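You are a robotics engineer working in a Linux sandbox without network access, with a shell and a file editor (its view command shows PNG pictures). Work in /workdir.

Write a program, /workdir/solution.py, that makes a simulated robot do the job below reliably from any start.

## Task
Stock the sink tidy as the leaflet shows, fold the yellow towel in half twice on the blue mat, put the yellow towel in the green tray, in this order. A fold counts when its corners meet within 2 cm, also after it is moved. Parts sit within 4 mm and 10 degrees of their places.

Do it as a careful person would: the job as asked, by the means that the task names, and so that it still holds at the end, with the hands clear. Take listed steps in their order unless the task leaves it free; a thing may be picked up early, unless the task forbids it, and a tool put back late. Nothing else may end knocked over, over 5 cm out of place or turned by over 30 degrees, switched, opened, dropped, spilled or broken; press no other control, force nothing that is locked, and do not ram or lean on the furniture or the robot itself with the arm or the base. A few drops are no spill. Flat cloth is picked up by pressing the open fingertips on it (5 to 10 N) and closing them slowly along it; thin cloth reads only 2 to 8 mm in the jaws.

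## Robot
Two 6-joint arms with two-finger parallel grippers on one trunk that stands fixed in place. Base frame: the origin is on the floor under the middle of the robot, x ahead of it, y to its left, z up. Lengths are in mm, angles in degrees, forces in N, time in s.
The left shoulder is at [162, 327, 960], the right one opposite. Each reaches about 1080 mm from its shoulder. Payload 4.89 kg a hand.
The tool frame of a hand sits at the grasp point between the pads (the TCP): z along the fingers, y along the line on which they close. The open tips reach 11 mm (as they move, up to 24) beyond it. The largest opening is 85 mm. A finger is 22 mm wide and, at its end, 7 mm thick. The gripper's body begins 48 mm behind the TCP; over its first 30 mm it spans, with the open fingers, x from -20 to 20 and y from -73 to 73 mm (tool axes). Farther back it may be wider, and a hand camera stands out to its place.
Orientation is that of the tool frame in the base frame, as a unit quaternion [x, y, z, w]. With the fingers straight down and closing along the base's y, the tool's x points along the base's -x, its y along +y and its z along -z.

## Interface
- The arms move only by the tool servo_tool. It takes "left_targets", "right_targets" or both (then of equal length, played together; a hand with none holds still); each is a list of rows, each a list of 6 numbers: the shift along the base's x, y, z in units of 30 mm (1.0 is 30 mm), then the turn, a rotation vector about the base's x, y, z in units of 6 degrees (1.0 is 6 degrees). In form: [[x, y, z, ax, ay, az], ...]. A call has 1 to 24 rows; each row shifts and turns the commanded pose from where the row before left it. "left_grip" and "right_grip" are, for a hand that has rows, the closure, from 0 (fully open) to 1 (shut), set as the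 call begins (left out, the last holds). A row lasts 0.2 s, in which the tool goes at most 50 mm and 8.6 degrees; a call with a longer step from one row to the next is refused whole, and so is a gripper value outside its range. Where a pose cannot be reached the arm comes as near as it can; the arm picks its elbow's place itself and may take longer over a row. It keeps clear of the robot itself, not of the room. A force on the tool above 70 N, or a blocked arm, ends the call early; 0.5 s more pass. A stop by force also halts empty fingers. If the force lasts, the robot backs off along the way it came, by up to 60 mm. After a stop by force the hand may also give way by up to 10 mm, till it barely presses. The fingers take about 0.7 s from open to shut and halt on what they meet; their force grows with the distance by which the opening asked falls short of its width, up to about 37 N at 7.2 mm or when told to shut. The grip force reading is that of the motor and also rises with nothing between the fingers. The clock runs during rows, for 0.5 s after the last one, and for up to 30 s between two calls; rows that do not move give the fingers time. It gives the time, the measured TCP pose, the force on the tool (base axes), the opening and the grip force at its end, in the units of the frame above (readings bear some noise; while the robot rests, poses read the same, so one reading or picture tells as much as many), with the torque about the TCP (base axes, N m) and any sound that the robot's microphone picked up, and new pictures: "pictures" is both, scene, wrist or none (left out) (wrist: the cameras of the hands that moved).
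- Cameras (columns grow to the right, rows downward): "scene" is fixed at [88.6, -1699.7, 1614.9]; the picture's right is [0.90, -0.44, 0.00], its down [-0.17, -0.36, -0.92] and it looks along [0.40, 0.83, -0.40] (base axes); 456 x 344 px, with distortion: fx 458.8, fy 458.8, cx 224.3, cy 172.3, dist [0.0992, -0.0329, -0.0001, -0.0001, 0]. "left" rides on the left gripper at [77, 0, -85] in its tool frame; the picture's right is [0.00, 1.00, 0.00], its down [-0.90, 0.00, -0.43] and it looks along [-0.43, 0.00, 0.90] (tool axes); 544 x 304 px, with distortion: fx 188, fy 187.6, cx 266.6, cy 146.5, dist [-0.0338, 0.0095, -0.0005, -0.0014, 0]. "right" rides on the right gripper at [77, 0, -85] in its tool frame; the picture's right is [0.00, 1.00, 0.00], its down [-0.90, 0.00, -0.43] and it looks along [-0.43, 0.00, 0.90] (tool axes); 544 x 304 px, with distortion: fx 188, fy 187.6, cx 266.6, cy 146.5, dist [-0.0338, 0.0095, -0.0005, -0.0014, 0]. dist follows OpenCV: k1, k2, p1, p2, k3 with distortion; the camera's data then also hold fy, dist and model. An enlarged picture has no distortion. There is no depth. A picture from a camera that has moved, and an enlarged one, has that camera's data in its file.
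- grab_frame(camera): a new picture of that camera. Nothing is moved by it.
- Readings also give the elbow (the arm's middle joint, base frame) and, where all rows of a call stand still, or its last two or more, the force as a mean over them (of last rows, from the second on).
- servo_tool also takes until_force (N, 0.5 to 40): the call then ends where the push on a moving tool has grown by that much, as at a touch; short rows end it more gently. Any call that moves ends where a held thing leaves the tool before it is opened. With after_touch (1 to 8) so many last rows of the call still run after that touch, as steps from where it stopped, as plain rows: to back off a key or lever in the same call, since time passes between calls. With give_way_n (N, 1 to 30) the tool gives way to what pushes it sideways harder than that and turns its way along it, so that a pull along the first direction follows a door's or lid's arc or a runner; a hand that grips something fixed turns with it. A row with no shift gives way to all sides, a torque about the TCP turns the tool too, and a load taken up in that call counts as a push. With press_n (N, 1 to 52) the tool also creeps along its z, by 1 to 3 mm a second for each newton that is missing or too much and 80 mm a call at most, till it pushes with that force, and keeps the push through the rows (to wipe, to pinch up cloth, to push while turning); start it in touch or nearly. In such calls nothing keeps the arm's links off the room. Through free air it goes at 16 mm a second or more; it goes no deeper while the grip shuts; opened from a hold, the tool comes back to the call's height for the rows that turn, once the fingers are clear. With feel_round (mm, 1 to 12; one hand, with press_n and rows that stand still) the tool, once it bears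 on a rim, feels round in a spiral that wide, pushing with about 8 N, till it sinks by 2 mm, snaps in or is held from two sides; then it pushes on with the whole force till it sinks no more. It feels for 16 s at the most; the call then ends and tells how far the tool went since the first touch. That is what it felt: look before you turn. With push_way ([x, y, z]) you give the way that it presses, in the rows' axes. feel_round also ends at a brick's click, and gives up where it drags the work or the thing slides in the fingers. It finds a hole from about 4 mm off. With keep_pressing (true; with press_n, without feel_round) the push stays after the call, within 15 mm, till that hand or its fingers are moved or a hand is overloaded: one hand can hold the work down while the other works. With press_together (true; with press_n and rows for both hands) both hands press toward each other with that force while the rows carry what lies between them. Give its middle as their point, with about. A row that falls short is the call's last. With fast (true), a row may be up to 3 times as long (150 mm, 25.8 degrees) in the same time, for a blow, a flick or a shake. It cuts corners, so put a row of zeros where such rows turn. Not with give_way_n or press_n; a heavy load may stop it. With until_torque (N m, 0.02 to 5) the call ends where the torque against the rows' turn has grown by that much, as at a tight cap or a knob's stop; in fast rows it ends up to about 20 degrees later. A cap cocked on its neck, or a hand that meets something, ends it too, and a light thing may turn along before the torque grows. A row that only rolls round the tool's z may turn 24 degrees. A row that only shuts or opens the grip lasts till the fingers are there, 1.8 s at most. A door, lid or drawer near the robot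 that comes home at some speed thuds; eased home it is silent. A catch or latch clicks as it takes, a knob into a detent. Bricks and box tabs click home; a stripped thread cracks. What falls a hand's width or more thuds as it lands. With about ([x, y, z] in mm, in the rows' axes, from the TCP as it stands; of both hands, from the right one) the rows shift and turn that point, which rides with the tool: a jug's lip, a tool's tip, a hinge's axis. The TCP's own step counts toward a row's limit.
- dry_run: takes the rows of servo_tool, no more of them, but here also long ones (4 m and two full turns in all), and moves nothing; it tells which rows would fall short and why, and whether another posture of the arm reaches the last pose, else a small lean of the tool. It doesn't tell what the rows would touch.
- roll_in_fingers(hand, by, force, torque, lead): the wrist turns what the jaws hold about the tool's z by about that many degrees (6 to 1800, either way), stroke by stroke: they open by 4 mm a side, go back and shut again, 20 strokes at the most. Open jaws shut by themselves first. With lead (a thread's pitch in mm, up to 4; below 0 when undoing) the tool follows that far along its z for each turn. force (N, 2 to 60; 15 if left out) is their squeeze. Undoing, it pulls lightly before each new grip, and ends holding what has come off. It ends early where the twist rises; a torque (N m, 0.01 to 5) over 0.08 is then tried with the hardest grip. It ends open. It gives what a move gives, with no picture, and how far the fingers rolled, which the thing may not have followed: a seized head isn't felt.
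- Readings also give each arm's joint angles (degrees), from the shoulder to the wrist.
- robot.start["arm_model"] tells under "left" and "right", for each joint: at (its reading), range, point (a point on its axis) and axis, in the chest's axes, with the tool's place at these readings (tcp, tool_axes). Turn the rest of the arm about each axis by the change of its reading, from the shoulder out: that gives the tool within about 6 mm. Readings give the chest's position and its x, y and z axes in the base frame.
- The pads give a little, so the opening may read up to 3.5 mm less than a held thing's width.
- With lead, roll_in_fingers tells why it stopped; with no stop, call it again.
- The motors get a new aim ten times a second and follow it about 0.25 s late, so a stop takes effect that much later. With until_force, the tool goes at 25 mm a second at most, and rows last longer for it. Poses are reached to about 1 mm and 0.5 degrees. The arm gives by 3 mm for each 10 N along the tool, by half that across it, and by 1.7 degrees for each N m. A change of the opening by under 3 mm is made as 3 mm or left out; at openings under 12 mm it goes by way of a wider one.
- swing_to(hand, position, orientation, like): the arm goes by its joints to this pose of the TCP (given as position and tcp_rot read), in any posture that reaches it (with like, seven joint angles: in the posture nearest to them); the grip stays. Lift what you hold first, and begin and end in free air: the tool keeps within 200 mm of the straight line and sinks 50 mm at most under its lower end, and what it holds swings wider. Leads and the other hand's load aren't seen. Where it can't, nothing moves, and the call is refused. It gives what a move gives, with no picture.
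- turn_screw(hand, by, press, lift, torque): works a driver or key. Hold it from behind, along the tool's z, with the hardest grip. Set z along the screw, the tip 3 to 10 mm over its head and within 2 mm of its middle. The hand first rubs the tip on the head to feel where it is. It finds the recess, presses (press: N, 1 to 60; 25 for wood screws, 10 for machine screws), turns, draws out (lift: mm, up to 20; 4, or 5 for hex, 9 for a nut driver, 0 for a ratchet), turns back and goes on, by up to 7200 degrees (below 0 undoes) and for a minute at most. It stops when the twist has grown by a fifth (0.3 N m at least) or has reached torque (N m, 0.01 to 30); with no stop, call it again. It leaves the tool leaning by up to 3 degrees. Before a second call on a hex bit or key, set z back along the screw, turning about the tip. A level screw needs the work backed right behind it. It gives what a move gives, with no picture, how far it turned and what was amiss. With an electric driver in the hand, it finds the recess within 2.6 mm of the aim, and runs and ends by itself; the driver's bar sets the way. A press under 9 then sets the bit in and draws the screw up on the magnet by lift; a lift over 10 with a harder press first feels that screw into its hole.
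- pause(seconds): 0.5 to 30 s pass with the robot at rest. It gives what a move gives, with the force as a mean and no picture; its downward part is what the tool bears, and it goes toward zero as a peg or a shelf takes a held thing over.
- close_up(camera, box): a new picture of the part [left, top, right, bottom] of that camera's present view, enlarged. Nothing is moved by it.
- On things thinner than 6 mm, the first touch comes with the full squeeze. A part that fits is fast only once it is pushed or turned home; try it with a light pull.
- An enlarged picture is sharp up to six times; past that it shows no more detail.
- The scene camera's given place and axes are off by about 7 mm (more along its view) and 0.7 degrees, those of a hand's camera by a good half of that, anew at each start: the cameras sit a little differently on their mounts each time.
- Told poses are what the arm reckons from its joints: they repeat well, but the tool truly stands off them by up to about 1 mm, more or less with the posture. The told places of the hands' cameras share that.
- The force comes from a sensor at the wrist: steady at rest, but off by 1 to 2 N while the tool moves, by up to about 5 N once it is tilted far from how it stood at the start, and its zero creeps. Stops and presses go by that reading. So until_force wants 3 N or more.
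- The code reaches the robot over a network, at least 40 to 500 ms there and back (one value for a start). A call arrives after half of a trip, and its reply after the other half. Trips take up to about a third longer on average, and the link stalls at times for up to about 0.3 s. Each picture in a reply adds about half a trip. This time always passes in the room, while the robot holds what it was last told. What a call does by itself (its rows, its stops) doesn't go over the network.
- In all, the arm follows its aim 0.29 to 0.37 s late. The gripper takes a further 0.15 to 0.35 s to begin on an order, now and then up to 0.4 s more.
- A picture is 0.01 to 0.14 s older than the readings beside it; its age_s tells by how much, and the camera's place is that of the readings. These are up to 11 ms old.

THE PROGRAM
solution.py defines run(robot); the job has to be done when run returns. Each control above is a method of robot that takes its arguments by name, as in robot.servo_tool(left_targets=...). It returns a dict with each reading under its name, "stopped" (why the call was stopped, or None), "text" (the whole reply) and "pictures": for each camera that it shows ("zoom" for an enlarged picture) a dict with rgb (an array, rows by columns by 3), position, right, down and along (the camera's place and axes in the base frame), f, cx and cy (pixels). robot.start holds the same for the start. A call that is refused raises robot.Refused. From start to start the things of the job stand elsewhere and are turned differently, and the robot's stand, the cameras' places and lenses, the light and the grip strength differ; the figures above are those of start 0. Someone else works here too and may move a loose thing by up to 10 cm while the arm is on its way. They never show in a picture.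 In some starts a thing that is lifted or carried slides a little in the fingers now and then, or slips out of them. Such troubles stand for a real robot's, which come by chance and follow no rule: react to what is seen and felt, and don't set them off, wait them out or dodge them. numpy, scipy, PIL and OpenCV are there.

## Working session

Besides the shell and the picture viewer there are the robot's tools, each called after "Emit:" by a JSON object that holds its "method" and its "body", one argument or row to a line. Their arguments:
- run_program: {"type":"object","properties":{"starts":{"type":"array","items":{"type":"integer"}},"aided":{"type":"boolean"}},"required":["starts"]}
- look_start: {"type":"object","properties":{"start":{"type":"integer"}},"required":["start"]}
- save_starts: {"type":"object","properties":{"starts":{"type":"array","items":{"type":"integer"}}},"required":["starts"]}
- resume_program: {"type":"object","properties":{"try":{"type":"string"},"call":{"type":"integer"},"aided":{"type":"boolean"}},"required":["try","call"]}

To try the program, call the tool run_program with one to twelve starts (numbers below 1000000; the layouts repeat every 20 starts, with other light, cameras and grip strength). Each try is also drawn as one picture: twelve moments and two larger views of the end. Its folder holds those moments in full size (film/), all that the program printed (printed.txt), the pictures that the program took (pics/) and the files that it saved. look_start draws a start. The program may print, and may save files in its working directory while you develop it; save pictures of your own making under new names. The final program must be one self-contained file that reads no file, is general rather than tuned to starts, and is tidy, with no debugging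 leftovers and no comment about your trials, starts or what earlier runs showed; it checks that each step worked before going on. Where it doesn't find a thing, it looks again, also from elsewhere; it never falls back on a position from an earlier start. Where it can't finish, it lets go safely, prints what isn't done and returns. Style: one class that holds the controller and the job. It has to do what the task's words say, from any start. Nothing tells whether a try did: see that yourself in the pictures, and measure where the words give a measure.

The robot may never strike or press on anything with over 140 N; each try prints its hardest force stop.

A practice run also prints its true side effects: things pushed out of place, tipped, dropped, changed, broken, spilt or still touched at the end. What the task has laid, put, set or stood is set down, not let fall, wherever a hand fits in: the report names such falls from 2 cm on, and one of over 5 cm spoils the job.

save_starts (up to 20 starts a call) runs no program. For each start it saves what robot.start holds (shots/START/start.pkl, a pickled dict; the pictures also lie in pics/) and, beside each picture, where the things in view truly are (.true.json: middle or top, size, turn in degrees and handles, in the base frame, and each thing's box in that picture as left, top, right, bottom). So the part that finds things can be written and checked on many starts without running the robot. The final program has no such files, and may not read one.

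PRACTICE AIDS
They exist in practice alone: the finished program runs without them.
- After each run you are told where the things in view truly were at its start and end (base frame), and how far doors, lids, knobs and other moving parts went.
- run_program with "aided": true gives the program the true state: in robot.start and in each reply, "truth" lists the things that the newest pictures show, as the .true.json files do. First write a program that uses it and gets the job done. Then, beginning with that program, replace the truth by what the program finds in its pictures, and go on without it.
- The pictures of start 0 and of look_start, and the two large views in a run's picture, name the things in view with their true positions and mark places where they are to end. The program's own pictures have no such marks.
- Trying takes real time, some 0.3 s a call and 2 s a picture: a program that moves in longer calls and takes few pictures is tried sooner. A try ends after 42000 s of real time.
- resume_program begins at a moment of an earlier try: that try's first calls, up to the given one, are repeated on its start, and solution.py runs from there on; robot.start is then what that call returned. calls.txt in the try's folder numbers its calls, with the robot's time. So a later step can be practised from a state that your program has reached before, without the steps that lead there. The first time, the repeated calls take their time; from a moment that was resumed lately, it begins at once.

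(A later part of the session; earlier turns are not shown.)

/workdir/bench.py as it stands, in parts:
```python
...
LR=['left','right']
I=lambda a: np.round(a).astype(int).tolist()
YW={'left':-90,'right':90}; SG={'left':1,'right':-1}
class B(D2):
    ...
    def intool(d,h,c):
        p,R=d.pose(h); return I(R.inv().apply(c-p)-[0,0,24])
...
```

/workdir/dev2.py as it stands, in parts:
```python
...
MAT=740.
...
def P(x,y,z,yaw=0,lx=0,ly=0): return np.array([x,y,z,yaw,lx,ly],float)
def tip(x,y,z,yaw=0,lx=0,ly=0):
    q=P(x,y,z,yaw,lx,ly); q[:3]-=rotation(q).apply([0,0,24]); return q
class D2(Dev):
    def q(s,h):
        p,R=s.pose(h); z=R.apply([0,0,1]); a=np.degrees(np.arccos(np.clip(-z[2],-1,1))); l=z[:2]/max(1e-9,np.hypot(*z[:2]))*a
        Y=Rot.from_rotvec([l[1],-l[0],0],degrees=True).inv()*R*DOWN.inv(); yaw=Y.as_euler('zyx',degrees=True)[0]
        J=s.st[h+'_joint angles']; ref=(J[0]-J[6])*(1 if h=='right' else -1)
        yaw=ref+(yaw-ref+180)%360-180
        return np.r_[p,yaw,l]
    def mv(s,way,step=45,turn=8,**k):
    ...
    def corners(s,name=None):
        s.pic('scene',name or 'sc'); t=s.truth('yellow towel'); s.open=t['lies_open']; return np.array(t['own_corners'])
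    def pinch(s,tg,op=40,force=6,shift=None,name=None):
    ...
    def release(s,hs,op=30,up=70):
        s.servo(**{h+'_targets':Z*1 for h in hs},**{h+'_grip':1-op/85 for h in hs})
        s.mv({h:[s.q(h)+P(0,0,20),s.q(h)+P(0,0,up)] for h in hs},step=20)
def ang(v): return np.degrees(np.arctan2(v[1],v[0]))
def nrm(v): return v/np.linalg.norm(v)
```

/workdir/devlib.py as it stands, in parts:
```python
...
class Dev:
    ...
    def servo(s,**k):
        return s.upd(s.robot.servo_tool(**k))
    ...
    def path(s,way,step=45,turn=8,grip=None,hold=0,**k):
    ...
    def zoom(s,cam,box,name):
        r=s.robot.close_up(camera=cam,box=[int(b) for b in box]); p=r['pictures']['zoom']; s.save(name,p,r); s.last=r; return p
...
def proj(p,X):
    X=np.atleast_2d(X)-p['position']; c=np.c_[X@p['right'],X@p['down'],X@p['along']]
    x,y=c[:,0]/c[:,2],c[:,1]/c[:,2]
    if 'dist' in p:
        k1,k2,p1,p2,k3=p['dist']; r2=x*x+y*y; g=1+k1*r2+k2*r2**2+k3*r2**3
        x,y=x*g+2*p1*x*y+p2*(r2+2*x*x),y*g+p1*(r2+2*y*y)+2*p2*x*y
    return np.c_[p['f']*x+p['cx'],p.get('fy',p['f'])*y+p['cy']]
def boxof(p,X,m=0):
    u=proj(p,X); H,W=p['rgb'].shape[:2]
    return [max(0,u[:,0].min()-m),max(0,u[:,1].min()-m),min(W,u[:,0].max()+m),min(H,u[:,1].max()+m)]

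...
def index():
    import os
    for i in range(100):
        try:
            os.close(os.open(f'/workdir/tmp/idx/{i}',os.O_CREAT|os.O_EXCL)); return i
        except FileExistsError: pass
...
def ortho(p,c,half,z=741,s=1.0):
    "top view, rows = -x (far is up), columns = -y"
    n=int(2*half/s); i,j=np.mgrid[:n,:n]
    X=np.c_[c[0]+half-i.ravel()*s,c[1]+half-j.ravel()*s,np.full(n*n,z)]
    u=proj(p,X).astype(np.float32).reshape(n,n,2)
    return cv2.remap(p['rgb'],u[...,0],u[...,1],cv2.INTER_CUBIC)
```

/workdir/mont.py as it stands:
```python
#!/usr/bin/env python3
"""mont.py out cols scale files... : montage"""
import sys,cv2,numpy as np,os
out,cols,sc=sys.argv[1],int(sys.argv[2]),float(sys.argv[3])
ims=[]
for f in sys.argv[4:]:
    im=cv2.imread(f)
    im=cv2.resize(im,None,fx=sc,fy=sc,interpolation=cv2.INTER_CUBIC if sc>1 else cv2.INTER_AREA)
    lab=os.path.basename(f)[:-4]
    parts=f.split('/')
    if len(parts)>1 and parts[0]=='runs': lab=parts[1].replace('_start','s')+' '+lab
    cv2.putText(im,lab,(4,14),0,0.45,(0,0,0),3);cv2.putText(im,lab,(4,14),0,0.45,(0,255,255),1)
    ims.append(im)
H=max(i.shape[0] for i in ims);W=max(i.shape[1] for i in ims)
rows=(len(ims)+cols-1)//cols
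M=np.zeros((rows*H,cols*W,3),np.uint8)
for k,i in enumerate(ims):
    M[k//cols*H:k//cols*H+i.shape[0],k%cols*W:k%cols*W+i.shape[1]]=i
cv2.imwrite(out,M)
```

Emit:
{"method": "run_program", "body": {
  "starts": [3,23,43,63,83,103,18,38],
  "aided": true
}}

```text
start 3: the program ran to its end; ended at 70 s after 32 calls; force stops 0; side effects: none; picture: runs/011_start3/film.png
truly, at the start (base frame, mm): white sink tidy middle [442.0, -69.0, 762.0], turned 0.0 degrees; small dish soap bottle middle [350.0, 58.0, 808.0], turned 0.0 degrees; wooden palm brush middle [350.0, -20.0, 775.0], turned 180.0 degrees; black sink stopper middle [350.0, -94.0, 760.0], turned 180.0 degrees; blue scouring block middle [350.0, -156.0, 765.0], turned 0.0 degrees; pink soap bar middle [350.0, -211.0, 764.0], turned 0.0 degrees; yellow towel middle [728.0, -13.0, 760.0], its own corners [[655.0, -66.0, 743.0], [645.0, 98.0, 742.0], [733.0, 63.0, 767.0], [812.0, -109.0, 741.0]], 25% lying open; blue mat top [715.0, 10.0, 740.0], turned 0.0 degrees; linen tray top [1021.0, 18.0, 744.0], turned 26.0 degrees; sink tidy leaflet middle [452.0, 335.0, 873.0], turned 8.0 degrees; small brown tray middle [392.0, -70.0, 746.0], turned 0.0 degrees
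truly, at the end (base frame, mm): white sink tidy middle [442.0, -69.0, 762.0], turned 0.0 degrees; small dish soap bottle middle [350.0, 58.0, 808.0], turned 0.0 degrees; wooden palm brush middle [350.0, -20.0, 775.0], turned 180.0 degrees; black sink stopper middle [350.0, -94.0, 760.0], turned 180.0 degrees; blue scouring block middle [350.0, -156.0, 765.0], turned 0.0 degrees; pink soap bar middle [350.0, -211.0, 764.0], turned 0.0 degrees; yellow towel middle [662.0, -14.0, 742.0], its own corners [[573.0, -158.0, 741.0], [575.0, 137.0, 741.0], [553.0, 124.0, 741.0], [557.0, -154.0, 748.0]], 51% lying open; blue mat top [715.0, 10.0, 740.0], turned 0.0 degrees; linen tray top [1021.0, 18.0, 744.0], turned 26.0 degrees; sink tidy leaflet middle [452.0, 335.0, 873.0], turned 8.0 degrees; green tray middle [1021.0, 18.0, 754.0], turned 26.0 degrees; small brown tray middle [392.0, -70.0, 746.0], turned 0.0 degrees; pizza box leaflet middle [920.0, 368.0, 873.0], turned 0.0 degrees
var 7
  pinch {'left': (2.4, 42.7), 'right': (2.0, 42.7)} t 9.9
  stopped: stopped in row 7 (left hand): the force on the tool changed by as much as was asked; the commanded pose now lies on the row's line, as far along as the tool got
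tail [569, 108, 741] [648, -169, 753] 288
  pinch {'left': (2.4, 43.0), 'right': (1.5, 42.7)} t 44.1
  stopped: stopped in row 4 (right hand): the force on the tool changed by as much as was asked; the commanded pose now lies on the row's line, as far along as the tool got
taut 254
hang [[549, -158, 787], [571, 133, 786], [560, 139, 1164], [538, -125, 1171]] [17, -1, 1] [2, 22, -6]
tail [574, 136, 741] [576, -157, 741] 293
FOLD1 [[573, -158, 741], [575, 137, 741], [553, 124, 741], [557, -154, 748]] err [-22, -13, 0] [-16, 4, 7] 0.51 t 68.7

start 23: the program ran to its end; ended at 66 s after 35 calls; force stops 0; side effects: none; picture: runs/011_start23/film.png
truly, at the start (base frame, mm): white sink tidy middle [442.0, -69.0, 762.0], turned 0.0 degrees; small dish soap bottle middle [350.0, 58.0, 808.0], turned 0.0 degrees; wooden palm brush middle [350.0, -20.0, 775.0], turned 180.0 degrees; black sink stopper middle [350.0, -94.0, 760.0], turned 180.0 degrees; blue scouring block middle [350.0, -156.0, 765.0], turned 0.0 degrees; pink soap bar middle [350.0, -211.0, 764.0], turned 0.0 degrees; yellow towel middle [728.0, -13.0, 760.0], its own corners [[655.0, -66.0, 743.0], [645.0, 98.0, 742.0], [733.0, 63.0, 767.0], [812.0, -109.0, 741.0]], 25% lying open; linen tray top [1021.0, 18.0, 744.0], turned 26.0 degrees; sink tidy leaflet middle [452.0, 335.0, 873.0], turned 8.0 degrees; small brown tray middle [392.0, -70.0, 746.0], turned 0.0 degrees
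truly, at the end (base frame, mm): white sink tidy middle [442.0, -69.0, 762.0], turned 0.0 degrees; small dish soap bottle middle [350.0, 58.0, 808.0], turned 0.0 degrees; wooden palm brush middle [350.0, -20.0, 775.0], turned 180.0 degrees; black sink stopper middle [350.0, -94.0, 760.0], turned 180.0 degrees; blue scouring block middle [350.0, -156.0, 765.0], turned 0.0 degrees; pink soap bar middle [350.0, -211.0, 764.0], turned 0.0 degrees; yellow towel middle [668.0, -12.0, 743.0], its own corners [[584.0, -159.0, 741.0], [579.0, 133.0, 741.0], [558.0, 129.0, 741.0], [566.0, -150.0, 744.0]], 48% lying open; blue mat top [715.0, 10.0, 740.0], turned 0.0 degrees; linen tray top [1021.0, 18.0, 744.0], turned 26.0 degrees; sink tidy leaflet middle [452.0, 335.0, 873.0], turned 8.0 degrees; green tray middle [1021.0, 18.0, 754.0], turned 26.0 degrees; small brown tray middle [392.0, -70.0, 746.0], turned 0.0 degrees; pizza box leaflet middle [920.0, 368.0, 873.0], turned 0.0 degrees
var 4
  pinch {'left': (1.1, 33.1), 'right': (2.3, 11.2)} t 16.0
  stopped: stopped in row 8 (left hand): the force on the tool changed by as much as was asked; the commanded pose now lies on the row's line, as far along as the tool got
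tail [565, 102, 741] [654, -174, 753] 290
  pinch {'left': (2.3, 32.8), 'right': (2.3, 32.7)} t 44.5
  stopped: stopped in row 7 (right hand): the force on the tool changed by as much as was asked; the commanded pose now lies on the row's line, as far along as the tool got
taut 274
hang [[571, -156, 785], [561, 131, 782], [560, 145, 1164], [549, -139, 1157]] [13, 0, 1] [6, 11, 8]
tail [577, 132, 741] [586, -158, 741] 290
FOLD1 [[584, -159, 741], [579, 133, 741], [558, 129, 741], [566, -150, 744]] err [-21, -4, 0] [-18, 9, 3] 0.48 t 65.9

start 43: the program ran to its end; ended at 63 s after 32 calls; force stops 0; side effects: none; picture: runs/011_start43/film.png
truly, at the start (base frame, mm): white sink tidy middle [442.0, -69.0, 762.0], turned 0.0 degrees; small dish soap bottle middle [350.0, 58.0, 808.0], turned 0.0 degrees; wooden palm brush middle [350.0, -20.0, 775.0], turned -180.0 degrees; black sink stopper middle [350.0, -94.0, 760.0], turned -180.0 degrees; blue scouring block middle [350.0, -156.0, 765.0], turned 0.0 degrees; pink soap bar middle [351.0, -211.0, 764.0], turned 0.0 degrees; yellow towel middle [728.0, -13.0, 760.0], its own corners [[655.0, -66.0, 743.0], [645.0, 98.0, 742.0], [733.0, 63.0, 767.0], [812.0, -109.0, 741.0]], 25% lying open; blue mat top [715.0, 10.0, 740.0], turned 0.0 degrees; linen tray top [1021.0, 19.0, 744.0], turned 26.0 degrees; sink tidy leaflet middle [452.0, 335.0, 873.0], turned 8.0 degrees; small brown tray middle [392.0, -70.0, 746.0], turned 0.0 degrees; pizza box leaflet middle [920.0, 369.0, 873.0], turned 0.0 degrees
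truly, at the end (base frame, mm): white sink tidy middle [442.0, -69.0, 762.0], turned 0.0 degrees; small dish soap bottle middle [350.0, 58.0, 808.0], turned 0.0 degrees; wooden palm brush middle [350.0, -20.0, 775.0], turned -180.0 degrees; black sink stopper middle [350.0, -94.0, 760.0], turned -180.0 degrees; blue scouring block middle [350.0, -156.0, 765.0], turned 0.0 degrees; pink soap bar middle [351.0, -211.0, 764.0], turned 0.0 degrees; yellow towel middle [667.0, 19.0, 746.0], its own corners [[615.0, -120.0, 741.0], [566.0, 163.0, 741.0], [572.0, 156.0, 743.0], [596.0, -132.0, 750.0]], 45% lying open; blue mat top [715.0, 10.0, 740.0], turned 0.0 degrees; linen tray top [1021.0, 19.0, 744.0], turned 26.0 degrees; sink tidy leaflet middle [452.0, 335.0, 873.0], turned 8.0 degrees; green tray middle [1021.0, 19.0, 754.0], turned 26.0 degrees; small brown tray middle [392.0, -70.0, 746.0], turned 0.0 degrees; pizza box leaflet middle [920.0, 369.0, 873.0], turned 0.0 degrees
truly, parts that move: brown pizza box left side turns from 90 (shut) to 0 (open) degrees: 0 at the start, 0 to 0 on the way, 0 at the end; brown pizza box left back ear turns from 90 (shut) to 0 (open) degrees: 0 at the start, 0 to 0 on the way, 0 at the end; brown pizza box left front ear turns from 90 (shut) to 0 (open) degrees: 0 at the start, 0 to 0 on the way, 0 at the end; brown pizza box left lid wing turns from 90 (shut) to 0 (open) degrees: 0 at the start, 0 to 0 on the way, 0 at the end
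var 0
  pinch {'left': (1.2, 36.4), 'right': (2.0, 35.6)} t 9.0
  stopped: stopped in row 7 (left hand): the force on the tool changed by as much as was asked; the commanded pose now lies on the row's line, as far along as the tool got
tail [568, 105, 741] [670, -153, 753] 278
  pinch {'left': (2.0, 36.0), 'right': (1.2, 21.1)} t 39.4
  stopped: stopped in row 7 (right hand): the force on the tool changed by as much as was asked; the commanded pose now lies on the row's line, as far along as the tool got
taut 274
hang [[567, -130, 766], [562, 156, 786], [560, 139, 1164], [544, -151, 1169]] [6, 0, 1] [18, 16, -4]
tail [576, 160, 741] [605, -122, 741] 283
  stopped: stopped in row 17 (right hand): the held thing left the tool; the commanded pose is now the measured one
FOLD1 [[615, -120, 741], [566, 163, 741], [572, 156, 743], [596, -132, 750]] err [6, -7, 2] [-19, -12, 9] 0.45 t 62.1

start 63: the program ran to its end; ended at 48 s after 22 calls; force stops 0; side effects: kit towel is still touched; picture: runs/011_start63/film.png
truly, at the start (base frame, mm): white sink tidy middle [442.0, -69.0, 762.0], turned 0.0 degrees; small dish soap bottle middle [350.0, 58.0, 808.0], turned 0.0 degrees; wooden palm brush middle [350.0, -20.0, 775.0], turned 180.0 degrees; black sink stopper middle [350.0, -94.0, 760.0], turned 180.0 degrees; blue scouring block middle [350.0, -156.0, 765.0], turned 0.0 degrees; pink soap bar middle [350.0, -211.0, 764.0], turned 0.0 degrees; yellow towel middle [728.0, -13.0, 760.0], its own corners [[655.0, -66.0, 743.0], [645.0, 98.0, 742.0], [733.0, 63.0, 767.0], [812.0, -109.0, 741.0]], 25% lying open; blue mat top [715.0, 10.0, 740.0], turned 0.0 degrees; linen tray top [1021.0, 18.0, 744.0], turned 26.0 degrees; sink tidy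 leaflet middle [452.0, 335.0, 873.0], turned 8.0 degrees; small brown tray middle [392.0, -70.0, 746.0], turned 0.0 degrees
truly, at the end (base frame, mm): white sink tidy middle [442.0, -69.0, 762.0], turned 0.0 degrees; small dish soap bottle middle [350.0, 58.0, 808.0], turned 0.0 degrees; wooden palm brush middle [350.0, -20.0, 775.0], turned 180.0 degrees; black sink stopper middle [350.0, -94.0, 760.0], turned 180.0 degrees; blue scouring block middle [350.0, -156.0, 765.0], turned 0.0 degrees; pink soap bar middle [350.0, -211.0, 764.0], turned 0.0 degrees; yellow towel middle [751.0, -5.0, 749.0], its own corners [[761.0, -115.0, 744.0], [812.0, 148.0, 753.0], [584.0, 109.0, 741.0], [679.0, -150.0, 749.0]], 50% lying open; blue mat top [715.0, 10.0, 740.0], turned 0.0 degrees; linen tray top [1021.0, 18.0, 744.0], turned 26.0 degrees; small brown tray middle [392.0, -70.0, 746.0], turned 0.0 degrees; sink tidy leaflet middle [452.0, 335.0, 873.0], turned 8.0 degrees; green tray middle [1021.0, 18.0, 754.0], turned 26.0 degrees; pizza box leaflet middle [920.0, 368.0, 873.0], turned 0.0 degrees
var 3
  pinch {'left': (2.4, 28.2), 'right': (2.0, 29.5)} t 9.4
  stopped: stopped in row 7 (right hand): the force on the tool changed by as much as was asked; the commanded pose now lies on the row's line, as far along as the tool got
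tail [570, 106, 741] [675, -146, 753] 273
  pinch {'left': (2.8, 10.7), 'right': (0.0, 1.3)} t 48.1

start 83: the program ran to its end; ended at 39 s after 19 calls; force stops 0; side effects: kit towel is still touched; picture: runs/011_start83/film.png
truly, at the start (base frame, mm): white sink tidy middle [442.0, -69.0, 762.0], turned 0.0 degrees; small dish soap bottle middle [350.0, 58.0, 808.0], turned 0.0 degrees; wooden palm brush middle [350.0, -20.0, 775.0], turned 180.0 degrees; black sink stopper middle [350.0, -94.0, 760.0], turned 180.0 degrees; blue scouring block middle [350.0, -156.0, 765.0], turned 0.0 degrees; pink soap bar middle [350.0, -211.0, 764.0], turned 0.0 degrees; yellow towel middle [728.0, -13.0, 760.0], its own corners [[655.0, -66.0, 743.0], [645.0, 98.0, 742.0], [733.0, 63.0, 767.0], [812.0, -109.0, 741.0]], 25% lying open; blue mat top [715.0, 10.0, 740.0], turned 0.0 degrees; linen tray top [1021.0, 18.0, 744.0], turned 26.0 degrees; sink tidy leaflet middle [452.0, 335.0, 873.0], turned 8.0 degrees; small brown tray middle [392.0, -70.0, 746.0], turned 0.0 degrees
truly, at the end (base frame, mm): white sink tidy middle [442.0, -69.0, 762.0], turned 0.0 degrees; small dish soap bottle middle [350.0, 58.0, 808.0], turned 0.0 degrees; wooden palm brush middle [350.0, -20.0, 775.0], turned 180.0 degrees; black sink stopper middle [350.0, -94.0, 760.0], turned 180.0 degrees; blue scouring block middle [350.0, -156.0, 765.0], turned 0.0 degrees; pink soap bar middle [350.0, -211.0, 764.0], turned 0.0 degrees; yellow towel middle [759.0, -13.0, 745.0], its own corners [[794.0, -132.0, 749.0], [807.0, 134.0, 752.0], [577.0, 102.0, 740.0], [647.0, -175.0, 745.0]], 62% lying open; blue mat top [715.0, 10.0, 740.0], turned 0.0 degrees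; linen tray top [1021.0, 18.0, 744.0], turned 26.0 degrees; small brown tray middle [392.0, -70.0, 746.0], turned 0.0 degrees; sink tidy leaflet middle [452.0, 335.0, 873.0], turned 8.0 degrees; green tray middle [1021.0, 18.0, 754.0], turned 26.0 degrees; pizza box leaflet middle [920.0, 368.0, 873.0], turned 0.0 degrees
var 1
  pinch {'left': (1.6, 30.7), 'right': (2.0, 30.6)} t 9.2
  stopped: stopped in row 8 (left hand): the force on the tool changed by as much as was asked; the commanded pose now lies on the row's line, as far along as the tool got
tail [570, 102, 741] [638, -178, 753] 288
  pinch {'left': (0.0, 22.7), 'right': (1.6, 30.8)} t 38.6

start 103: the program ran to its end; ended at 65 s after 35 calls; force stops 0; side effects: none; picture: runs/011_start103/film.png
truly, at the start (base frame, mm): white sink tidy middle [442.0, -69.0, 762.0], turned 0.0 degrees; small dish soap bottle middle [350.0, 58.0, 808.0], turned 0.0 degrees; wooden palm brush middle [350.0, -20.0, 775.0], turned 180.0 degrees; black sink stopper middle [350.0, -94.0, 760.0], turned 180.0 degrees; blue scouring block middle [350.0, -156.0, 765.0], turned 0.0 degrees; pink soap bar middle [350.0, -211.0, 764.0], turned 0.0 degrees; yellow towel middle [728.0, -13.0, 760.0], its own corners [[655.0, -66.0, 743.0], [645.0, 98.0, 742.0], [733.0, 63.0, 767.0], [812.0, -109.0, 741.0]], 25% lying open; blue mat top [715.0, 10.0, 740.0], turned 0.0 degrees; linen tray top [1021.0, 18.0, 744.0], turned 26.0 degrees; sink tidy leaflet middle [452.0, 335.0, 873.0], turned 8.0 degrees; small brown tray middle [392.0, -70.0, 746.0], turned 0.0 degrees; pizza box leaflet middle [920.0, 368.0, 873.0], turned 0.0 degrees
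truly, at the end (base frame, mm): white sink tidy middle [442.0, -69.0, 762.0], turned 0.0 degrees; small dish soap bottle middle [350.0, 58.0, 808.0], turned 0.0 degrees; wooden palm brush middle [350.0, -20.0, 775.0], turned 180.0 degrees; black sink stopper middle [350.0, -94.0, 760.0], turned 180.0 degrees; blue scouring block middle [350.0, -156.0, 765.0], turned 0.0 degrees; pink soap bar middle [350.0, -211.0, 764.0], turned 0.0 degrees; yellow towel middle [661.0, -9.0, 745.0], its own corners [[644.0, -124.0, 741.0], [603.0, 132.0, 741.0], [593.0, 112.0, 746.0], [609.0, -125.0, 756.0]], 41% lying open; blue mat top [715.0, 10.0, 740.0], turned 0.0 degrees; linen tray top [1021.0, 18.0, 744.0], turned 26.0 degrees; sink tidy leaflet middle [452.0, 335.0, 873.0], turned 8.0 degrees; green tray middle [1021.0, 18.0, 754.0], turned 26.0 degrees; small brown tray middle [392.0, -70.0, 746.0], turned 0.0 degrees; pizza box leaflet middle [920.0, 368.0, 873.0], turned 0.0 degrees
var 2
  pinch {'left': (1.2, 36.6), 'right': (2.0, 37.2)} t 8.9
  stopped: stopped in row 8 (right hand): the force on the tool changed by as much as was asked; the commanded pose now lies on the row's line, as far along as the tool got
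tail [576, 94, 741] [622, -136, 743] 235
  pinch {'left': (3.2, 7.2), 'right': (3.5, 7.2)} t 43.9
  stopped: stopped in row 3 (left hand): the force on the tool changed by as much as was asked; the commanded pose now lies on the row's line, as far along as the tool got
taut 248
hang [[634, -121, 792], [584, 124, 783], [561, 126, 1164], [559, -141, 1174]] [6, 0, 1] [20, 1, -9]
tail [606, 127, 741] [642, -117, 741] 247
FOLD1 [[644, -124, 741], [603, 132, 741], [593, 112, 746], [609, -125, 756]] err [-10, -20, 5] [-35, -1, 15] 0.41 t 64.5

start 18: the program ran to its end; ended at 78 s after 35 calls; force stops 0; side effects: none; picture: runs/011_start18/film.png
truly, at the start (base frame, mm): white sink tidy middle [431.0, -6.0, 762.0], turned 3.0 degrees; small dish soap bottle middle [332.0, 116.0, 808.0], turned 3.0 degrees; wooden palm brush middle [336.0, 38.0, 775.0], turned -177.0 degrees; black sink stopper middle [340.0, -36.0, 760.0], turned -177.0 degrees; blue scouring block middle [343.0, -97.0, 765.0], turned 3.0 degrees; pink soap bar middle [346.0, -152.0, 764.0], turned 3.0 degrees; yellow towel middle [728.0, -13.0, 760.0], its own corners [[655.0, -66.0, 743.0], [645.0, 98.0, 742.0], [733.0, 63.0, 767.0], [812.0, -109.0, 741.0]], 25% lying open; blue mat top [715.0, 10.0, 740.0], turned 0.0 degrees; linen tray top [1025.0, 1.0, 744.0], turned -13.0 degrees; sink tidy leaflet middle [453.0, 357.0, 873.0], turned -3.0 degrees; pizza box leaflet middle [920.0, 368.0, 873.0], turned 0.0 degrees
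truly, at the end (base frame, mm): white sink tidy middle [431.0, -6.0, 762.0], turned 3.0 degrees; small dish soap bottle middle [332.0, 116.0, 808.0], turned 3.0 degrees; wooden palm brush middle [336.0, 38.0, 775.0], turned -177.0 degrees; black sink stopper middle [340.0, -36.0, 760.0], turned -177.0 degrees; blue scouring block middle [343.0, -97.0, 765.0], turned 3.0 degrees; pink soap bar middle [346.0, -152.0, 764.0], turned 3.0 degrees; yellow towel middle [667.0, -5.0, 745.0], its own corners [[652.0, -129.0, 741.0], [600.0, 132.0, 741.0], [606.0, 125.0, 744.0], [622.0, -129.0, 757.0]], 43% lying open; blue mat top [715.0, 10.0, 740.0], turned 0.0 degrees; linen tray top [1025.0, 1.0, 744.0], turned -13.0 degrees; sink tidy leaflet middle [453.0, 357.0, 873.0], turned -3.0 degrees; green tray middle [1025.0, 1.0, 754.0], turned -13.0 degrees; small brown tray middle [381.0, -9.0, 746.0], turned 3.0 degrees; pizza box leaflet middle [920.0, 368.0, 873.0], turned 0.0 degrees
truly, parts that move: brown pizza box left side turns from 90 (shut) to 0 (open) degrees: 0 at the start, 0 to 0 on the way, 0 at the end; brown pizza box left back ear turns from 90 (shut) to 0 (open) degrees: 0 at the start, 0 to 0 on the way, 0 at the end; brown pizza box left front ear turns from 90 (shut) to 0 (open) degrees: 0 at the start, 0 to 0 on the way, 0 at the end; brown pizza box left lid wing turns from 90 (shut) to 0 (open) degrees: 0 at the start, 0 to 0 on the way, 0 at the end
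var 6
  pinch {'left': (1.5, 31.0), 'right': (1.9, 30.8)} t 9.8
  stopped: stopped in row 8 (left hand): the force on the tool changed by as much as was asked; the commanded pose now lies on the row's line, as far along as the tool got
tail [576, 100, 741] [618, -129, 743] 233
  pinch {'left': (3.0, 5.4), 'right': (4.6, 6.0)} t 51.9
  stopped: stopped in row 3 (right hand): the force on the tool changed by as much as was asked; the commanded pose now lies on the row's line, as far along as the tool got
taut 249
hang [[645, -90, 798], [570, 128, 783], [560, 125, 1164], [561, -138, 1172]] [5, 0, 0] [17, 0, -7]
tail [604, 128, 741] [646, -122, 741] 254
FOLD1 [[652, -129, 741], [600, 132, 741], [606, 125, 744], [622, -129, 757]] err [6, -7, 3] [-30, 0, 16] 0.43 t 76.8

start 38: the program ran to its end; ended at 44 s after 22 calls; force stops 0; side effects: kit towel is still touched; picture: runs/011_start38/film.png
truly, at the start (base frame, mm): white sink tidy middle [431.0, -6.0, 762.0], turned 3.0 degrees; small dish soap bottle middle [332.0, 116.0, 808.0], turned 3.0 degrees; wooden palm brush middle [336.0, 38.0, 775.0], turned -177.0 degrees; black sink stopper middle [340.0, -36.0, 760.0], turned -177.0 degrees; blue scouring block middle [343.0, -97.0, 765.0], turned 3.0 degrees; pink soap bar middle [346.0, -152.0, 764.0], turned 3.0 degrees; yellow towel middle [728.0, -13.0, 760.0], its own corners [[655.0, -66.0, 743.0], [645.0, 98.0, 742.0], [733.0, 63.0, 767.0], [812.0, -109.0, 741.0]], 25% lying open; blue mat top [715.0, 10.0, 740.0], turned 0.0 degrees; linen tray top [1025.0, 1.0, 744.0], turned -13.0 degrees; sink tidy leaflet middle [453.0, 357.0, 873.0], turned -3.0 degrees; pizza box leaflet middle [920.0, 368.0, 873.0], turned 0.0 degrees
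truly, at the end (base frame, mm): white sink tidy middle [431.0, -6.0, 762.0], turned 3.0 degrees; small dish soap bottle middle [332.0, 116.0, 808.0], turned 3.0 degrees; wooden palm brush middle [336.0, 38.0, 775.0], turned -177.0 degrees; black sink stopper middle [340.0, -36.0, 760.0], turned -177.0 degrees; blue scouring block middle [343.0, -97.0, 765.0], turned 3.0 degrees; pink soap bar middle [346.0, -152.0, 764.0], turned 3.0 degrees; yellow towel middle [760.0, -14.0, 748.0], its own corners [[822.0, -145.0, 756.0], [805.0, 137.0, 748.0], [580.0, 99.0, 740.0], [635.0, -149.0, 751.0]], 53% lying open; blue mat top [715.0, 10.0, 740.0], turned 0.0 degrees; linen tray top [1025.0, 1.0, 744.0], turned -13.0 degrees; small brown tray middle [381.0, -9.0, 746.0], turned 3.0 degrees; sink tidy leaflet middle [453.0, 357.0, 873.0], turned -3.0 degrees; green tray middle [1025.0, 1.0, 754.0], turned -13.0 degrees; pizza box leaflet middle [920.0, 368.0, 873.0], turned 0.0 degrees
var 5
  pinch {'left': (2.6, 27.1), 'right': (1.9, 26.9)} t 8.5
  stopped: stopped in row 7 (left hand): the force on the tool changed by as much as was asked; the commanded pose now lies on the row's line, as far along as the tool got
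tail [582, 100, 741] [633, -150, 768] 257
  pinch {'left': (0.0, 19.4), 'right': (2.9, 6.2)} t 44.1
```

```bash
cd /workdir && cat > tmp/crop.py <<'E'
import sys,pickle,cv2,numpy as np
sys.path.insert(0,'/workdir')
from devlib import *
# crop.py out cols cx cy half scale files...
out,cols,cx,cy,half,s=sys.argv[1],int(sys.argv[2]),*map(float,sys.argv[3:7])
ims=[]
for f in sys.argv[7:]:
    try: p=pickle.load(open(f.replace('.png','.pkl'),'rb'))['pic']
    except FileNotFoundError: continue
    im=np.ascontiguousarray(ortho(p,(cx,cy),half,741,s)[:,:,::-1]); cv2.putText(im,f.replace('runs/','').replace('_start','s').replace('.png',''),(2,12),0,.4,(0,255,255)); ims.append(im)
while len(ims)%cols: ims.append(0*ims[0])
cv2.imwrite(out,np.vstack([np.hstack(ims[i:i+cols]) for i in range(0,len(ims),cols)]))
E
python3 tmp/crop.py tmp/m.png 5 720 -10 200 1.3 runs/011_start{3,23,43,103,18}/laid_top.png runs/011_start{3,23,43,103,18}/fold1.png runs/011_start{63,83,38}/laid_top.png
```

```text
(no output)
```

View /workdir/tmp/m.png

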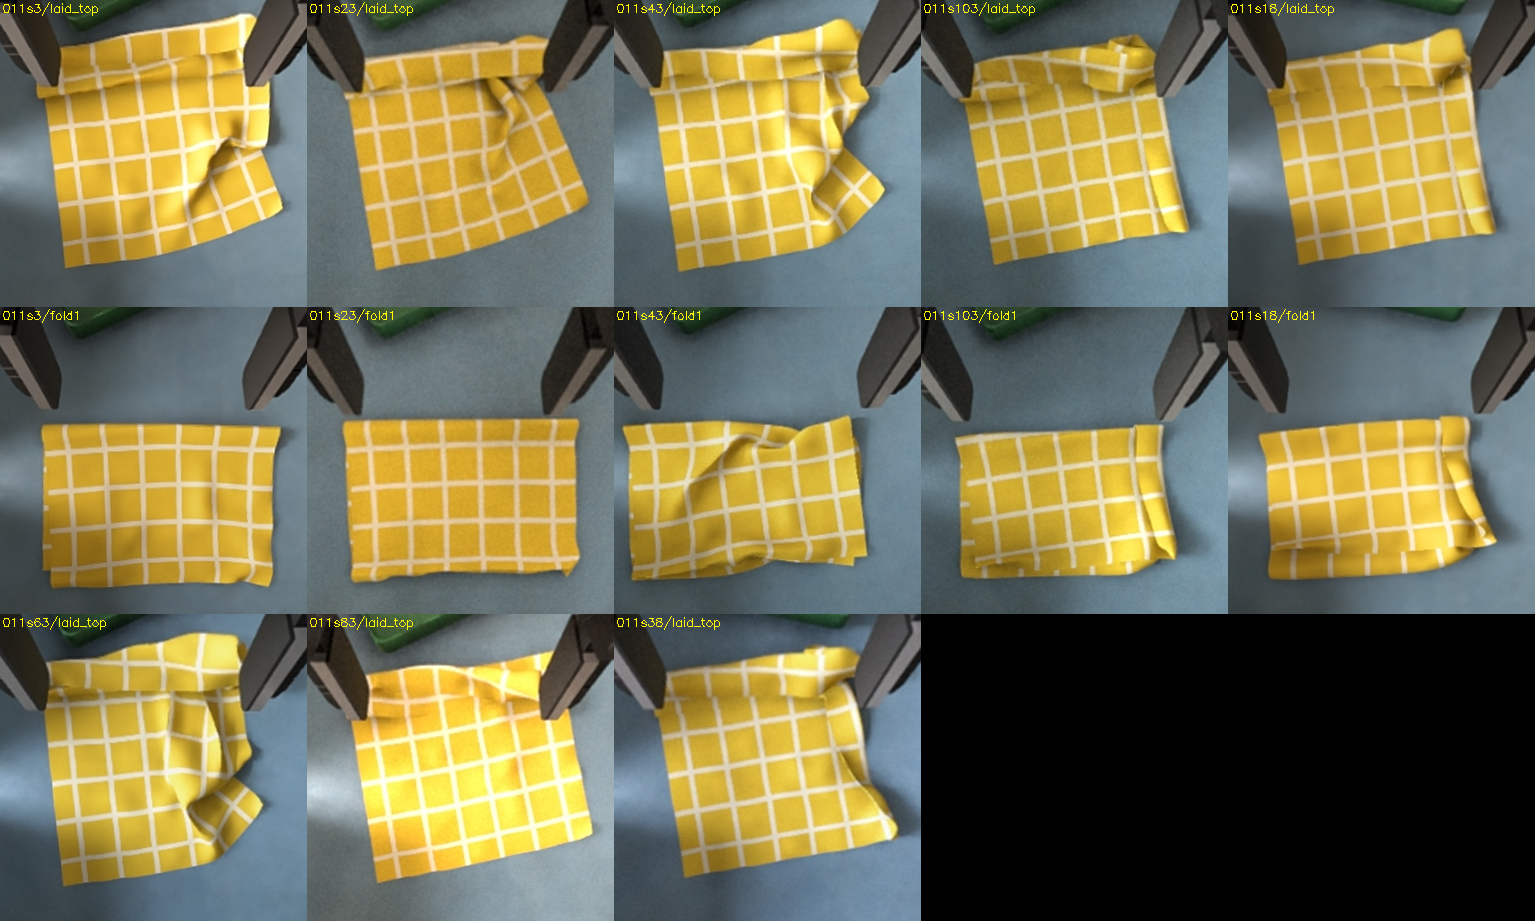

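```bash
cd /workdir && cut -c1-170 runs/011_start3/calls.txt; echo; cut -c1-170 runs/011_start23/calls.txt | tail -22
```

```text
1 4.3 s servo_tool
2 6.0 s servo_tool
3 7.7 s servo_tool
4 9.9 s servo_tool
5 13.3 s servo_tool
6 15.8 s servo_tool
7 17.5 s servo_tool
8 23.3 s servo_tool
9 25.2 s servo_tool
10 27.1 s servo_tool
11 30.8 s servo_tool
12 31.2 s grab_frame
13 31.9 s grab_frame
14 36.5 s servo_tool
15 38.2 s servo_tool
16 39.9 s servo_tool
17 40.4 s grab_frame
18 41.0 s grab_frame
19 44.1 s servo_tool
20 47.7 s servo_tool
21 49.3 s servo_tool
22 51.2 s servo_tool
23 51.6 s grab_frame
24 56.1 s servo_tool
25 56.5 s grab_frame
26 57.1 s grab_frame
27 61.6 s servo_tool
28 63.3 s servo_tool
29 65.1 s servo_tool
30 68.7 s servo_tool
31 69.1 s grab_frame
32 69.7 s grab_frame

14 34.6 s servo_tool
15 34.7 s grab_frame
16 34.9 s grab_frame
17 39.2 s servo_tool
18 40.5 s servo_tool
19 41.8 s servo_tool
20 41.9 s grab_frame
21 42.1 s grab_frame
22 44.5 s servo_tool
23 47.6 s servo_tool
24 49.6 s servo_tool
25 51.1 s servo_tool
26 51.2 s grab_frame
27 55.1 s servo_tool
28 55.3 s grab_frame
29 55.4 s grab_frame
30 59.4 s servo_tool
31 60.9 s servo_tool
32 62.4 s servo_tool
33 65.9 s servo_tool
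34 66.0 s grab_frame
35 66.2 s grab_frame
```

```bash
cd /workdir && cat >> bench.py <<'E'
    def place(d,back=(22,20),side=(0,0),H=8):
        c=d.corners('half'); a,b=c[1],c[0]; e=nrm((a-b)*[1,1,0]); n=np.array([e[1],-e[0],0]); m=(a+b)/2
        w=(d.q('left')[1]-d.q('right')[1])/2
        def f1(dx,z): return {h:tip(*(m+e*(w*SG[h]+side[i])+n*(dx+back[i]))[:2],MAT+z,YW[h]+ang(n)) for i,h in enumerate(LR)}
        pts=[f1(180,185),f1(100,110),f1(20,35),f1(0,H)]
        d.mv({h:[p[h] for p in pts] for h in LR},step=22)
        d.release(LR)
        c=d.corners(); print('FOLD1',I(c),'err',I(c[2]-c[1]),I(c[3]-c[0]),d.open,'t',d.st['t'])
        return c
    def trial(d,V,name,force=6,rows=0,back=True):
        "V: hand->(a,b,dir,op,shift): a along long edge, b in from side, dir of closing (0 = along long edge, 90 = across), shift of tool along closing dir (inward +)"
        c=d.corners(); e=nrm((c[1]-c[0])*[1,1,0]); n=np.array([e[1],-e[0],0]); tg={}; sh={}; ops={}
        for h,(lo,hi) in {'left':(1,2),'right':(0,3)}.items():
            if h not in V: continue
            a,b,dr,op,s=V[h]; inw=-e*SG[h]; g=c[lo]+n*a+inw*b; u=n*np.cos(np.radians(dr))+inw*np.sin(np.radians(dr))
            yaw=(ang(u)-90-YW[h]*.6+90)%180-90+YW[h]*.6
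            tg[h]=(g[0],g[1],yaw); sh[h]=u*s; ops[h]=1-op/85
        d.mv({h:[tip(*v[:2],800,v[2]),tip(*v[:2],765,v[2])] for h,v in tg.items()},grip=ops,hold=1)
        d.mv({h:[tip(*v[:2],743,v[2])] for h,v in tg.items()},step=10)
        d.servo(**{h+'_targets':Z*3 for h in tg},press_n=force)
        for h in tg: d.pic(h,name+'_0'+h[0])
        t0=d.st['t']
        a={h+'_grip':1 for h in tg}
        for h in tg: a[h+'_targets']=[list(np.r_[sh[h][:2]/30/rows,0,0,0,0])]*rows if rows else Z*2
        r=d.servo(**a,press_n=force); log=[(round(r['t']-t0,1),[(r[h+'_finger_gap'],r[h+'_grasp_force'],r[h+'_ft_force'][2]) for h in tg])]
        for k in range(3):
            if min(r[h+'_grasp_force'] for h in tg)>15: break
            r=d.servo(**{h+'_targets':Z*2 for h in tg}); log.append((round(r['t']-t0,1),[(r[h+'_finger_gap'],r[h+'_grasp_force'],r[h+'_ft_force'][2]) for h in tg]))
        print(name,V,force,log)
        q0={h:d.q(h) for h in tg}
        d.mv({h:[q0[h]+P(*(n*15)[:2],50)] for h in tg},step=15)
        c=d.corners()
        for h,(lo,hi) in {'left':(1,2),'right':(0,3)}.items():
            if h in tg:
                d.zoom(h,boxof(d.st['pictures'][h] if 0 else d.robot.start['pictures'][h],np.array(d.robot.start[h+'_position']),0) and [200,120,336,260],name+'_1'+h[0])
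                print('   ',h,'gap',d.st[h+'_finger_gap'],'bottom',d.intool(h,c[lo]),'top',d.intool(h,c[hi]))
        if back:
            d.mv({h:[q0[h]+P(0,0,6)] for h in tg},step=15)
            d.release(list(tg),up=50)
            c=d.corners(); print('    after',I(c),'err',I(c[2]-c[1]),I(c[3]-c[0]))
E
sed -i "s/boxof(d.st\['pictures'\]\[h\] if 0 else d.robot.start\['pictures'\]\[h\],np.array(d.robot.start\[h+'_position'\]),0) and //" bench.py
cat > solution.py <<'E'
import sys; sys.path.insert(0,'/workdir')
from bench import *
def run(robot):
    d=B(robot); var=index(); print('var',var)
    d.place(back=(25,20),side=(8,2))
    d.trial({'left':(13,13,0,38,0),'right':(13,13,90,38,0)},'t1')
    d.trial({'left':(18,18,45,60,0),'right':(25,15,0,60,0)},'t2',force=10)
E
rm -rf tmp/idx/*
```

```text
(no output)
```

Emit:
{"method": "resume_program", "body": {
  "try": "011_start3",
  "call": 26,
  "aided": true
}}

```text
start 3: the program ran to its end; ended at 117 s after 38 calls; force stops 0; side effects: none; picture: runs/012_start3/film.png
truly, at the start (base frame, mm): white sink tidy middle [442.0, -69.0, 762.0], turned 0.0 degrees; small dish soap bottle middle [350.0, 58.0, 808.0], turned 0.0 degrees; wooden palm brush middle [350.0, -20.0, 775.0], turned 180.0 degrees; black sink stopper middle [350.0, -94.0, 760.0], turned 180.0 degrees; blue scouring block middle [350.0, -156.0, 765.0], turned 0.0 degrees; pink soap bar middle [350.0, -211.0, 764.0], turned 0.0 degrees; yellow towel middle [728.0, -13.0, 760.0], its own corners [[655.0, -66.0, 743.0], [645.0, 98.0, 742.0], [733.0, 63.0, 767.0], [812.0, -109.0, 741.0]], 25% lying open; blue mat top [715.0, 10.0, 740.0], turned 0.0 degrees; linen tray top [1021.0, 18.0, 744.0], turned 26.0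 degrees; sink tidy leaflet middle [452.0, 335.0, 873.0], turned 8.0 degrees; small brown tray middle [392.0, -70.0, 746.0], turned 0.0 degrees
truly, at the end (base frame, mm): white sink tidy middle [442.0, -69.0, 762.0], turned 0.0 degrees; small dish soap bottle middle [350.0, 58.0, 808.0], turned 0.0 degrees; wooden palm brush middle [350.0, -20.0, 775.0], turned 180.0 degrees; black sink stopper middle [350.0, -94.0, 760.0], turned 180.0 degrees; blue scouring block middle [350.0, -156.0, 765.0], turned 0.0 degrees; pink soap bar middle [350.0, -211.0, 764.0], turned 0.0 degrees; yellow towel middle [631.0, -8.0, 744.0], its own corners [[551.0, -156.0, 741.0], [566.0, 126.0, 741.0], [545.0, 138.0, 741.0], [544.0, -150.0, 745.0]], 48% lying open; blue mat top [715.0, 10.0, 740.0], turned 0.0 degrees; linen tray top [1021.0, 18.0, 744.0], turned 26.0 degrees; small brown tray middle [392.0, -70.0, 746.0], turned 0.0 degrees; sink tidy leaflet middle [452.0, 335.0, 873.0], turned 8.0 degrees; pizza box leaflet middle [920.0, 368.0, 873.0], turned 0.0 degrees
var 0
FOLD1 [[571, -157, 741], [573, 136, 741], [594, 133, 744], [571, -149, 751]] err [21, -3, 3] [0, 8, 10] 0.5 t 65.2
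t1 {'left': (13, 13, 0, 38, 0), 'right': (13, 13, 90, 38, 0)} 6 [(3.5, [(2.4, 42.9, 6.5), (1.5, 42.9, 6.9)])]
    left gap 2.4 bottom [9, -41, 48] top [8, 0, 0]
    right gap 1.5 bottom [36, -18, 49] top [7, 0, -14]
    after [[563, -161, 741], [557, 132, 741], [562, 129, 746], [567, -150, 758]] err [5, -3, 5] [4, 11, 17]
t2 {'left': (18, 18, 45, 60, 0), 'right': (25, 15, 0, 60, 0)} 10 [(7.4, [(6.9, 7.8, 10.3), (5.6, 5.5, 8.5)]), (8.9, [(6.9, 8.3, 10.4), (5.6, 5.9, 8.4)]), (10.3, [(6.9, 7.2, 10.5), (5.6, 5.6, 8.5)]), (11.8, [(6.9, 7.5, 10.3), (5.6, 6.6, 8.5)])]
    left gap 2.4 bottom [1, -1, 0] top [-5, -1, -26]
    right gap 3.2 bottom [9, 1, 0] top [2, 1, -14]
    after [[551, -156, 741], [566, 126, 741], [545, 138, 741], [544, -150, 745]] err [-21, 12, 0] [-7, 6, 4]
```

```bash
cd /workdir; ls runs | tail -1; R=runs/$(ls runs | tail -1); ./mont.py tmp/m.png 4 0.7 $R/t1_{0,1}l.png $R/t1_{0,1}r.png $R/t2_{0,1}l.png $R/t2_{0,1}r.png
```

```text
012_start3
```

View /workdir/tmp/m.png

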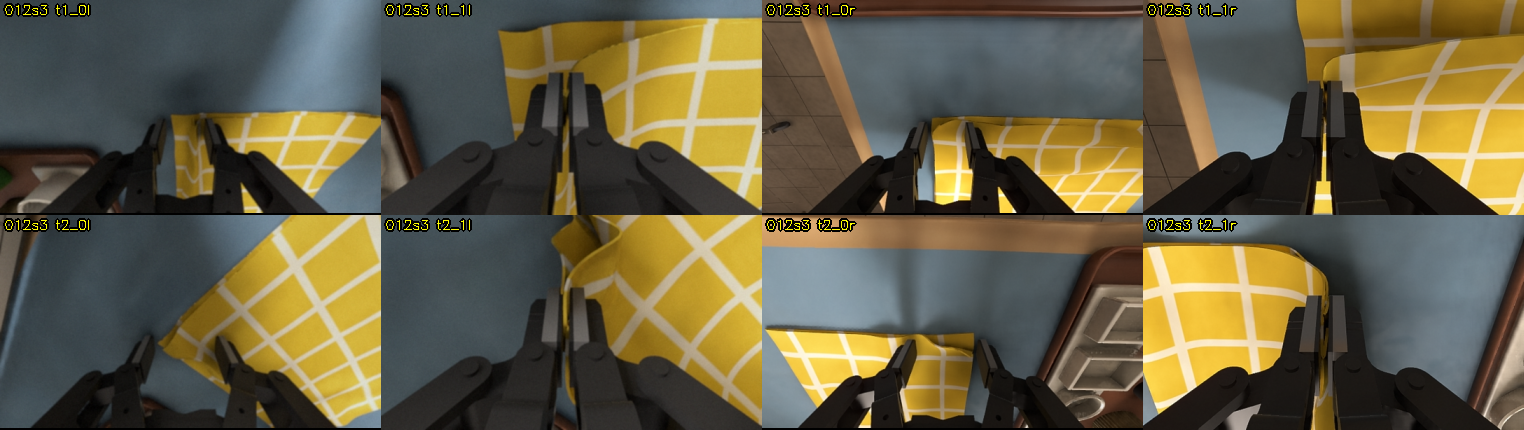

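```bash
cd /workdir
ls runs/00[2-7]*/*.png | grep -v film | tr '\n' ' ' | sed 's/runs\///g' | cut -c1-2500
```

```text
002_start17/leaf.png 002_start17/leaf2.png 002_start17/leaf3.png 002_start17/towel.png 002_start17/towel_r.png 002_start17/tray.png 003_start17/leaf.png 003_start17/leafz.png 003_start17/sc.png 003_start17/top.png 003_start17/topz.png 004_start17/above.png 004_start17/closed.png 004_start17/hang.png 004_start17/hang_r.png 004_start17/lift.png 004_start17/pressed.png 004_start17/top.png 004_start17/topz.png 005_start17/above.png 005_start17/closed.png 005_start17/hang.png 005_start17/hang_r.png 005_start17/lift.png 005_start17/pressed.png 005_start17/top.png 005_start17/topz.png 006_start18/a_l.png 006_start18/a_r.png 006_start18/b_l.png 006_start18/b_r.png 006_start18/c_l.png 006_start18/c_r.png 006_start18/taut_s.png 006_start18/up_s.png 006_start3/a_l.png 006_start3/a_r.png 006_start3/b_l.png 006_start3/b_r.png 006_start3/c_l.png 006_start3/c_r.png 006_start3/taut_s.png 006_start3/up_s.png 006_start6/a_l.png 006_start6/a_r.png 006_start6/b_l.png 006_start6/b_r.png 006_start6/c_l.png 006_start6/c_r.png 006_start6/taut_s.png 006_start6/up_s.png 007_start23/a.png 007_start23/b.png 007_start23/s.png 007_start26/a.png 007_start26/b.png 007_start26/s.png 007_start38/a.png 007_start38/b.png 007_start38/s.png 007_start43/a.png 007_start43/b.png 007_start43/s.png 007_start46/a.png 007_start46/b.png 007_start46/s.png 007_start58/a.png 007_start58/b.png 007_start58/s.png 007_start63/a.png 007_start63/b.png 007_start63/s.png 007_start66/a.png 007_start66/b.png 007_start66/s.png 007_start78/a.png 007_start78/b.png 007_start78/s.png 007_start83/a.png 007_start83/b.png 007_start83/s.png 007_start86/a.png 007_start86/b.png 007_start86/s.png 007_start98/a.png 007_start98/b.png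 007_start98/s.png 
```

```bash
cd /workdir && python3 - <<'E'
from devlib import *
ims=[]
for f in ['004_start17/topz','005_start17/above','002_start17/towel','002_start17/towel_r','006_start3/a_r','006_start3/b_r']:
    D=pickle.load(open(f'runs/{f}.pkl','rb')); p=D['pic']; im=np.ascontiguousarray(p['rgb'][:,:,::-1])
    t=[x for x in (D['truth'] or []) if x['name']=='yellow towel']
    if t:
        for i,u in enumerate(proj(p,np.array(t[0]['own_corners']))): cv2.circle(im,tuple(int(v) for v in u),3,(0,0,255),1); cv2.putText(im,str(i),(int(u[0])+4,int(u[1])),0,.5,(0,0,255))
        print(f,im.shape,p['position'],p['along'],t[0]['own_corners'])
    s=450/im.shape[0]; im=cv2.resize(im,None,fx=s,fy=s); im=cv2.copyMakeBorder(im,0,0,0,max(0,810-im.shape[1]),0)[:450,:810]; ims.append(im)
cv2.imwrite('tmp/m.png',np.vstack([np.hstack(ims[i:i+2]) for i in (0,2,4)]))
E
```

```text
004_start17/topz (307, 544, 3) [ 769.  -154.3 1077.1] [ 0.1  0.  -1. ] [[784.0, -55.0, 743.0], [948.0, -45.0, 742.0], [913.0, -133.0, 767.0], [741.0, -212.0, 741.0]]
005_start17/above (304, 544, 3) [ 682.2 -201.8  885.4] [ 0.4  0.  -0.9] [[784.0, -55.0, 743.0], [948.0, -45.0, 742.0], [913.0, -133.0, 768.0], [741.0, -212.0, 741.0]]Traceback (most recent call last):
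  File "<stdin>", line 4, in <module>
FileNotFoundError: [Errno 2] No such file or directory: 'runs/002_start17/towel.pkl'
```

View /workdir/tmp/m.png

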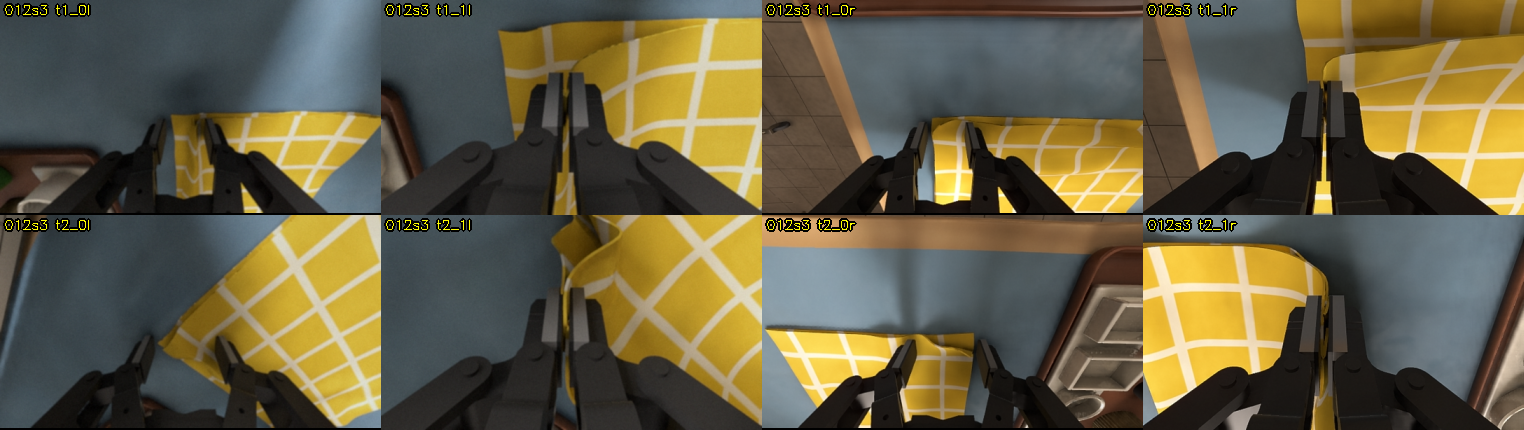

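```bash
cd /workdir && ./mont.py tmp/m.png 3 1 runs/004_start17/topz.png runs/005_start17/above.png runs/002_start17/towel.png runs/002_start17/towel_r.png runs/006_start3/a_r.png runs/006_start3/b_r.png
```

```text
(no output)
```

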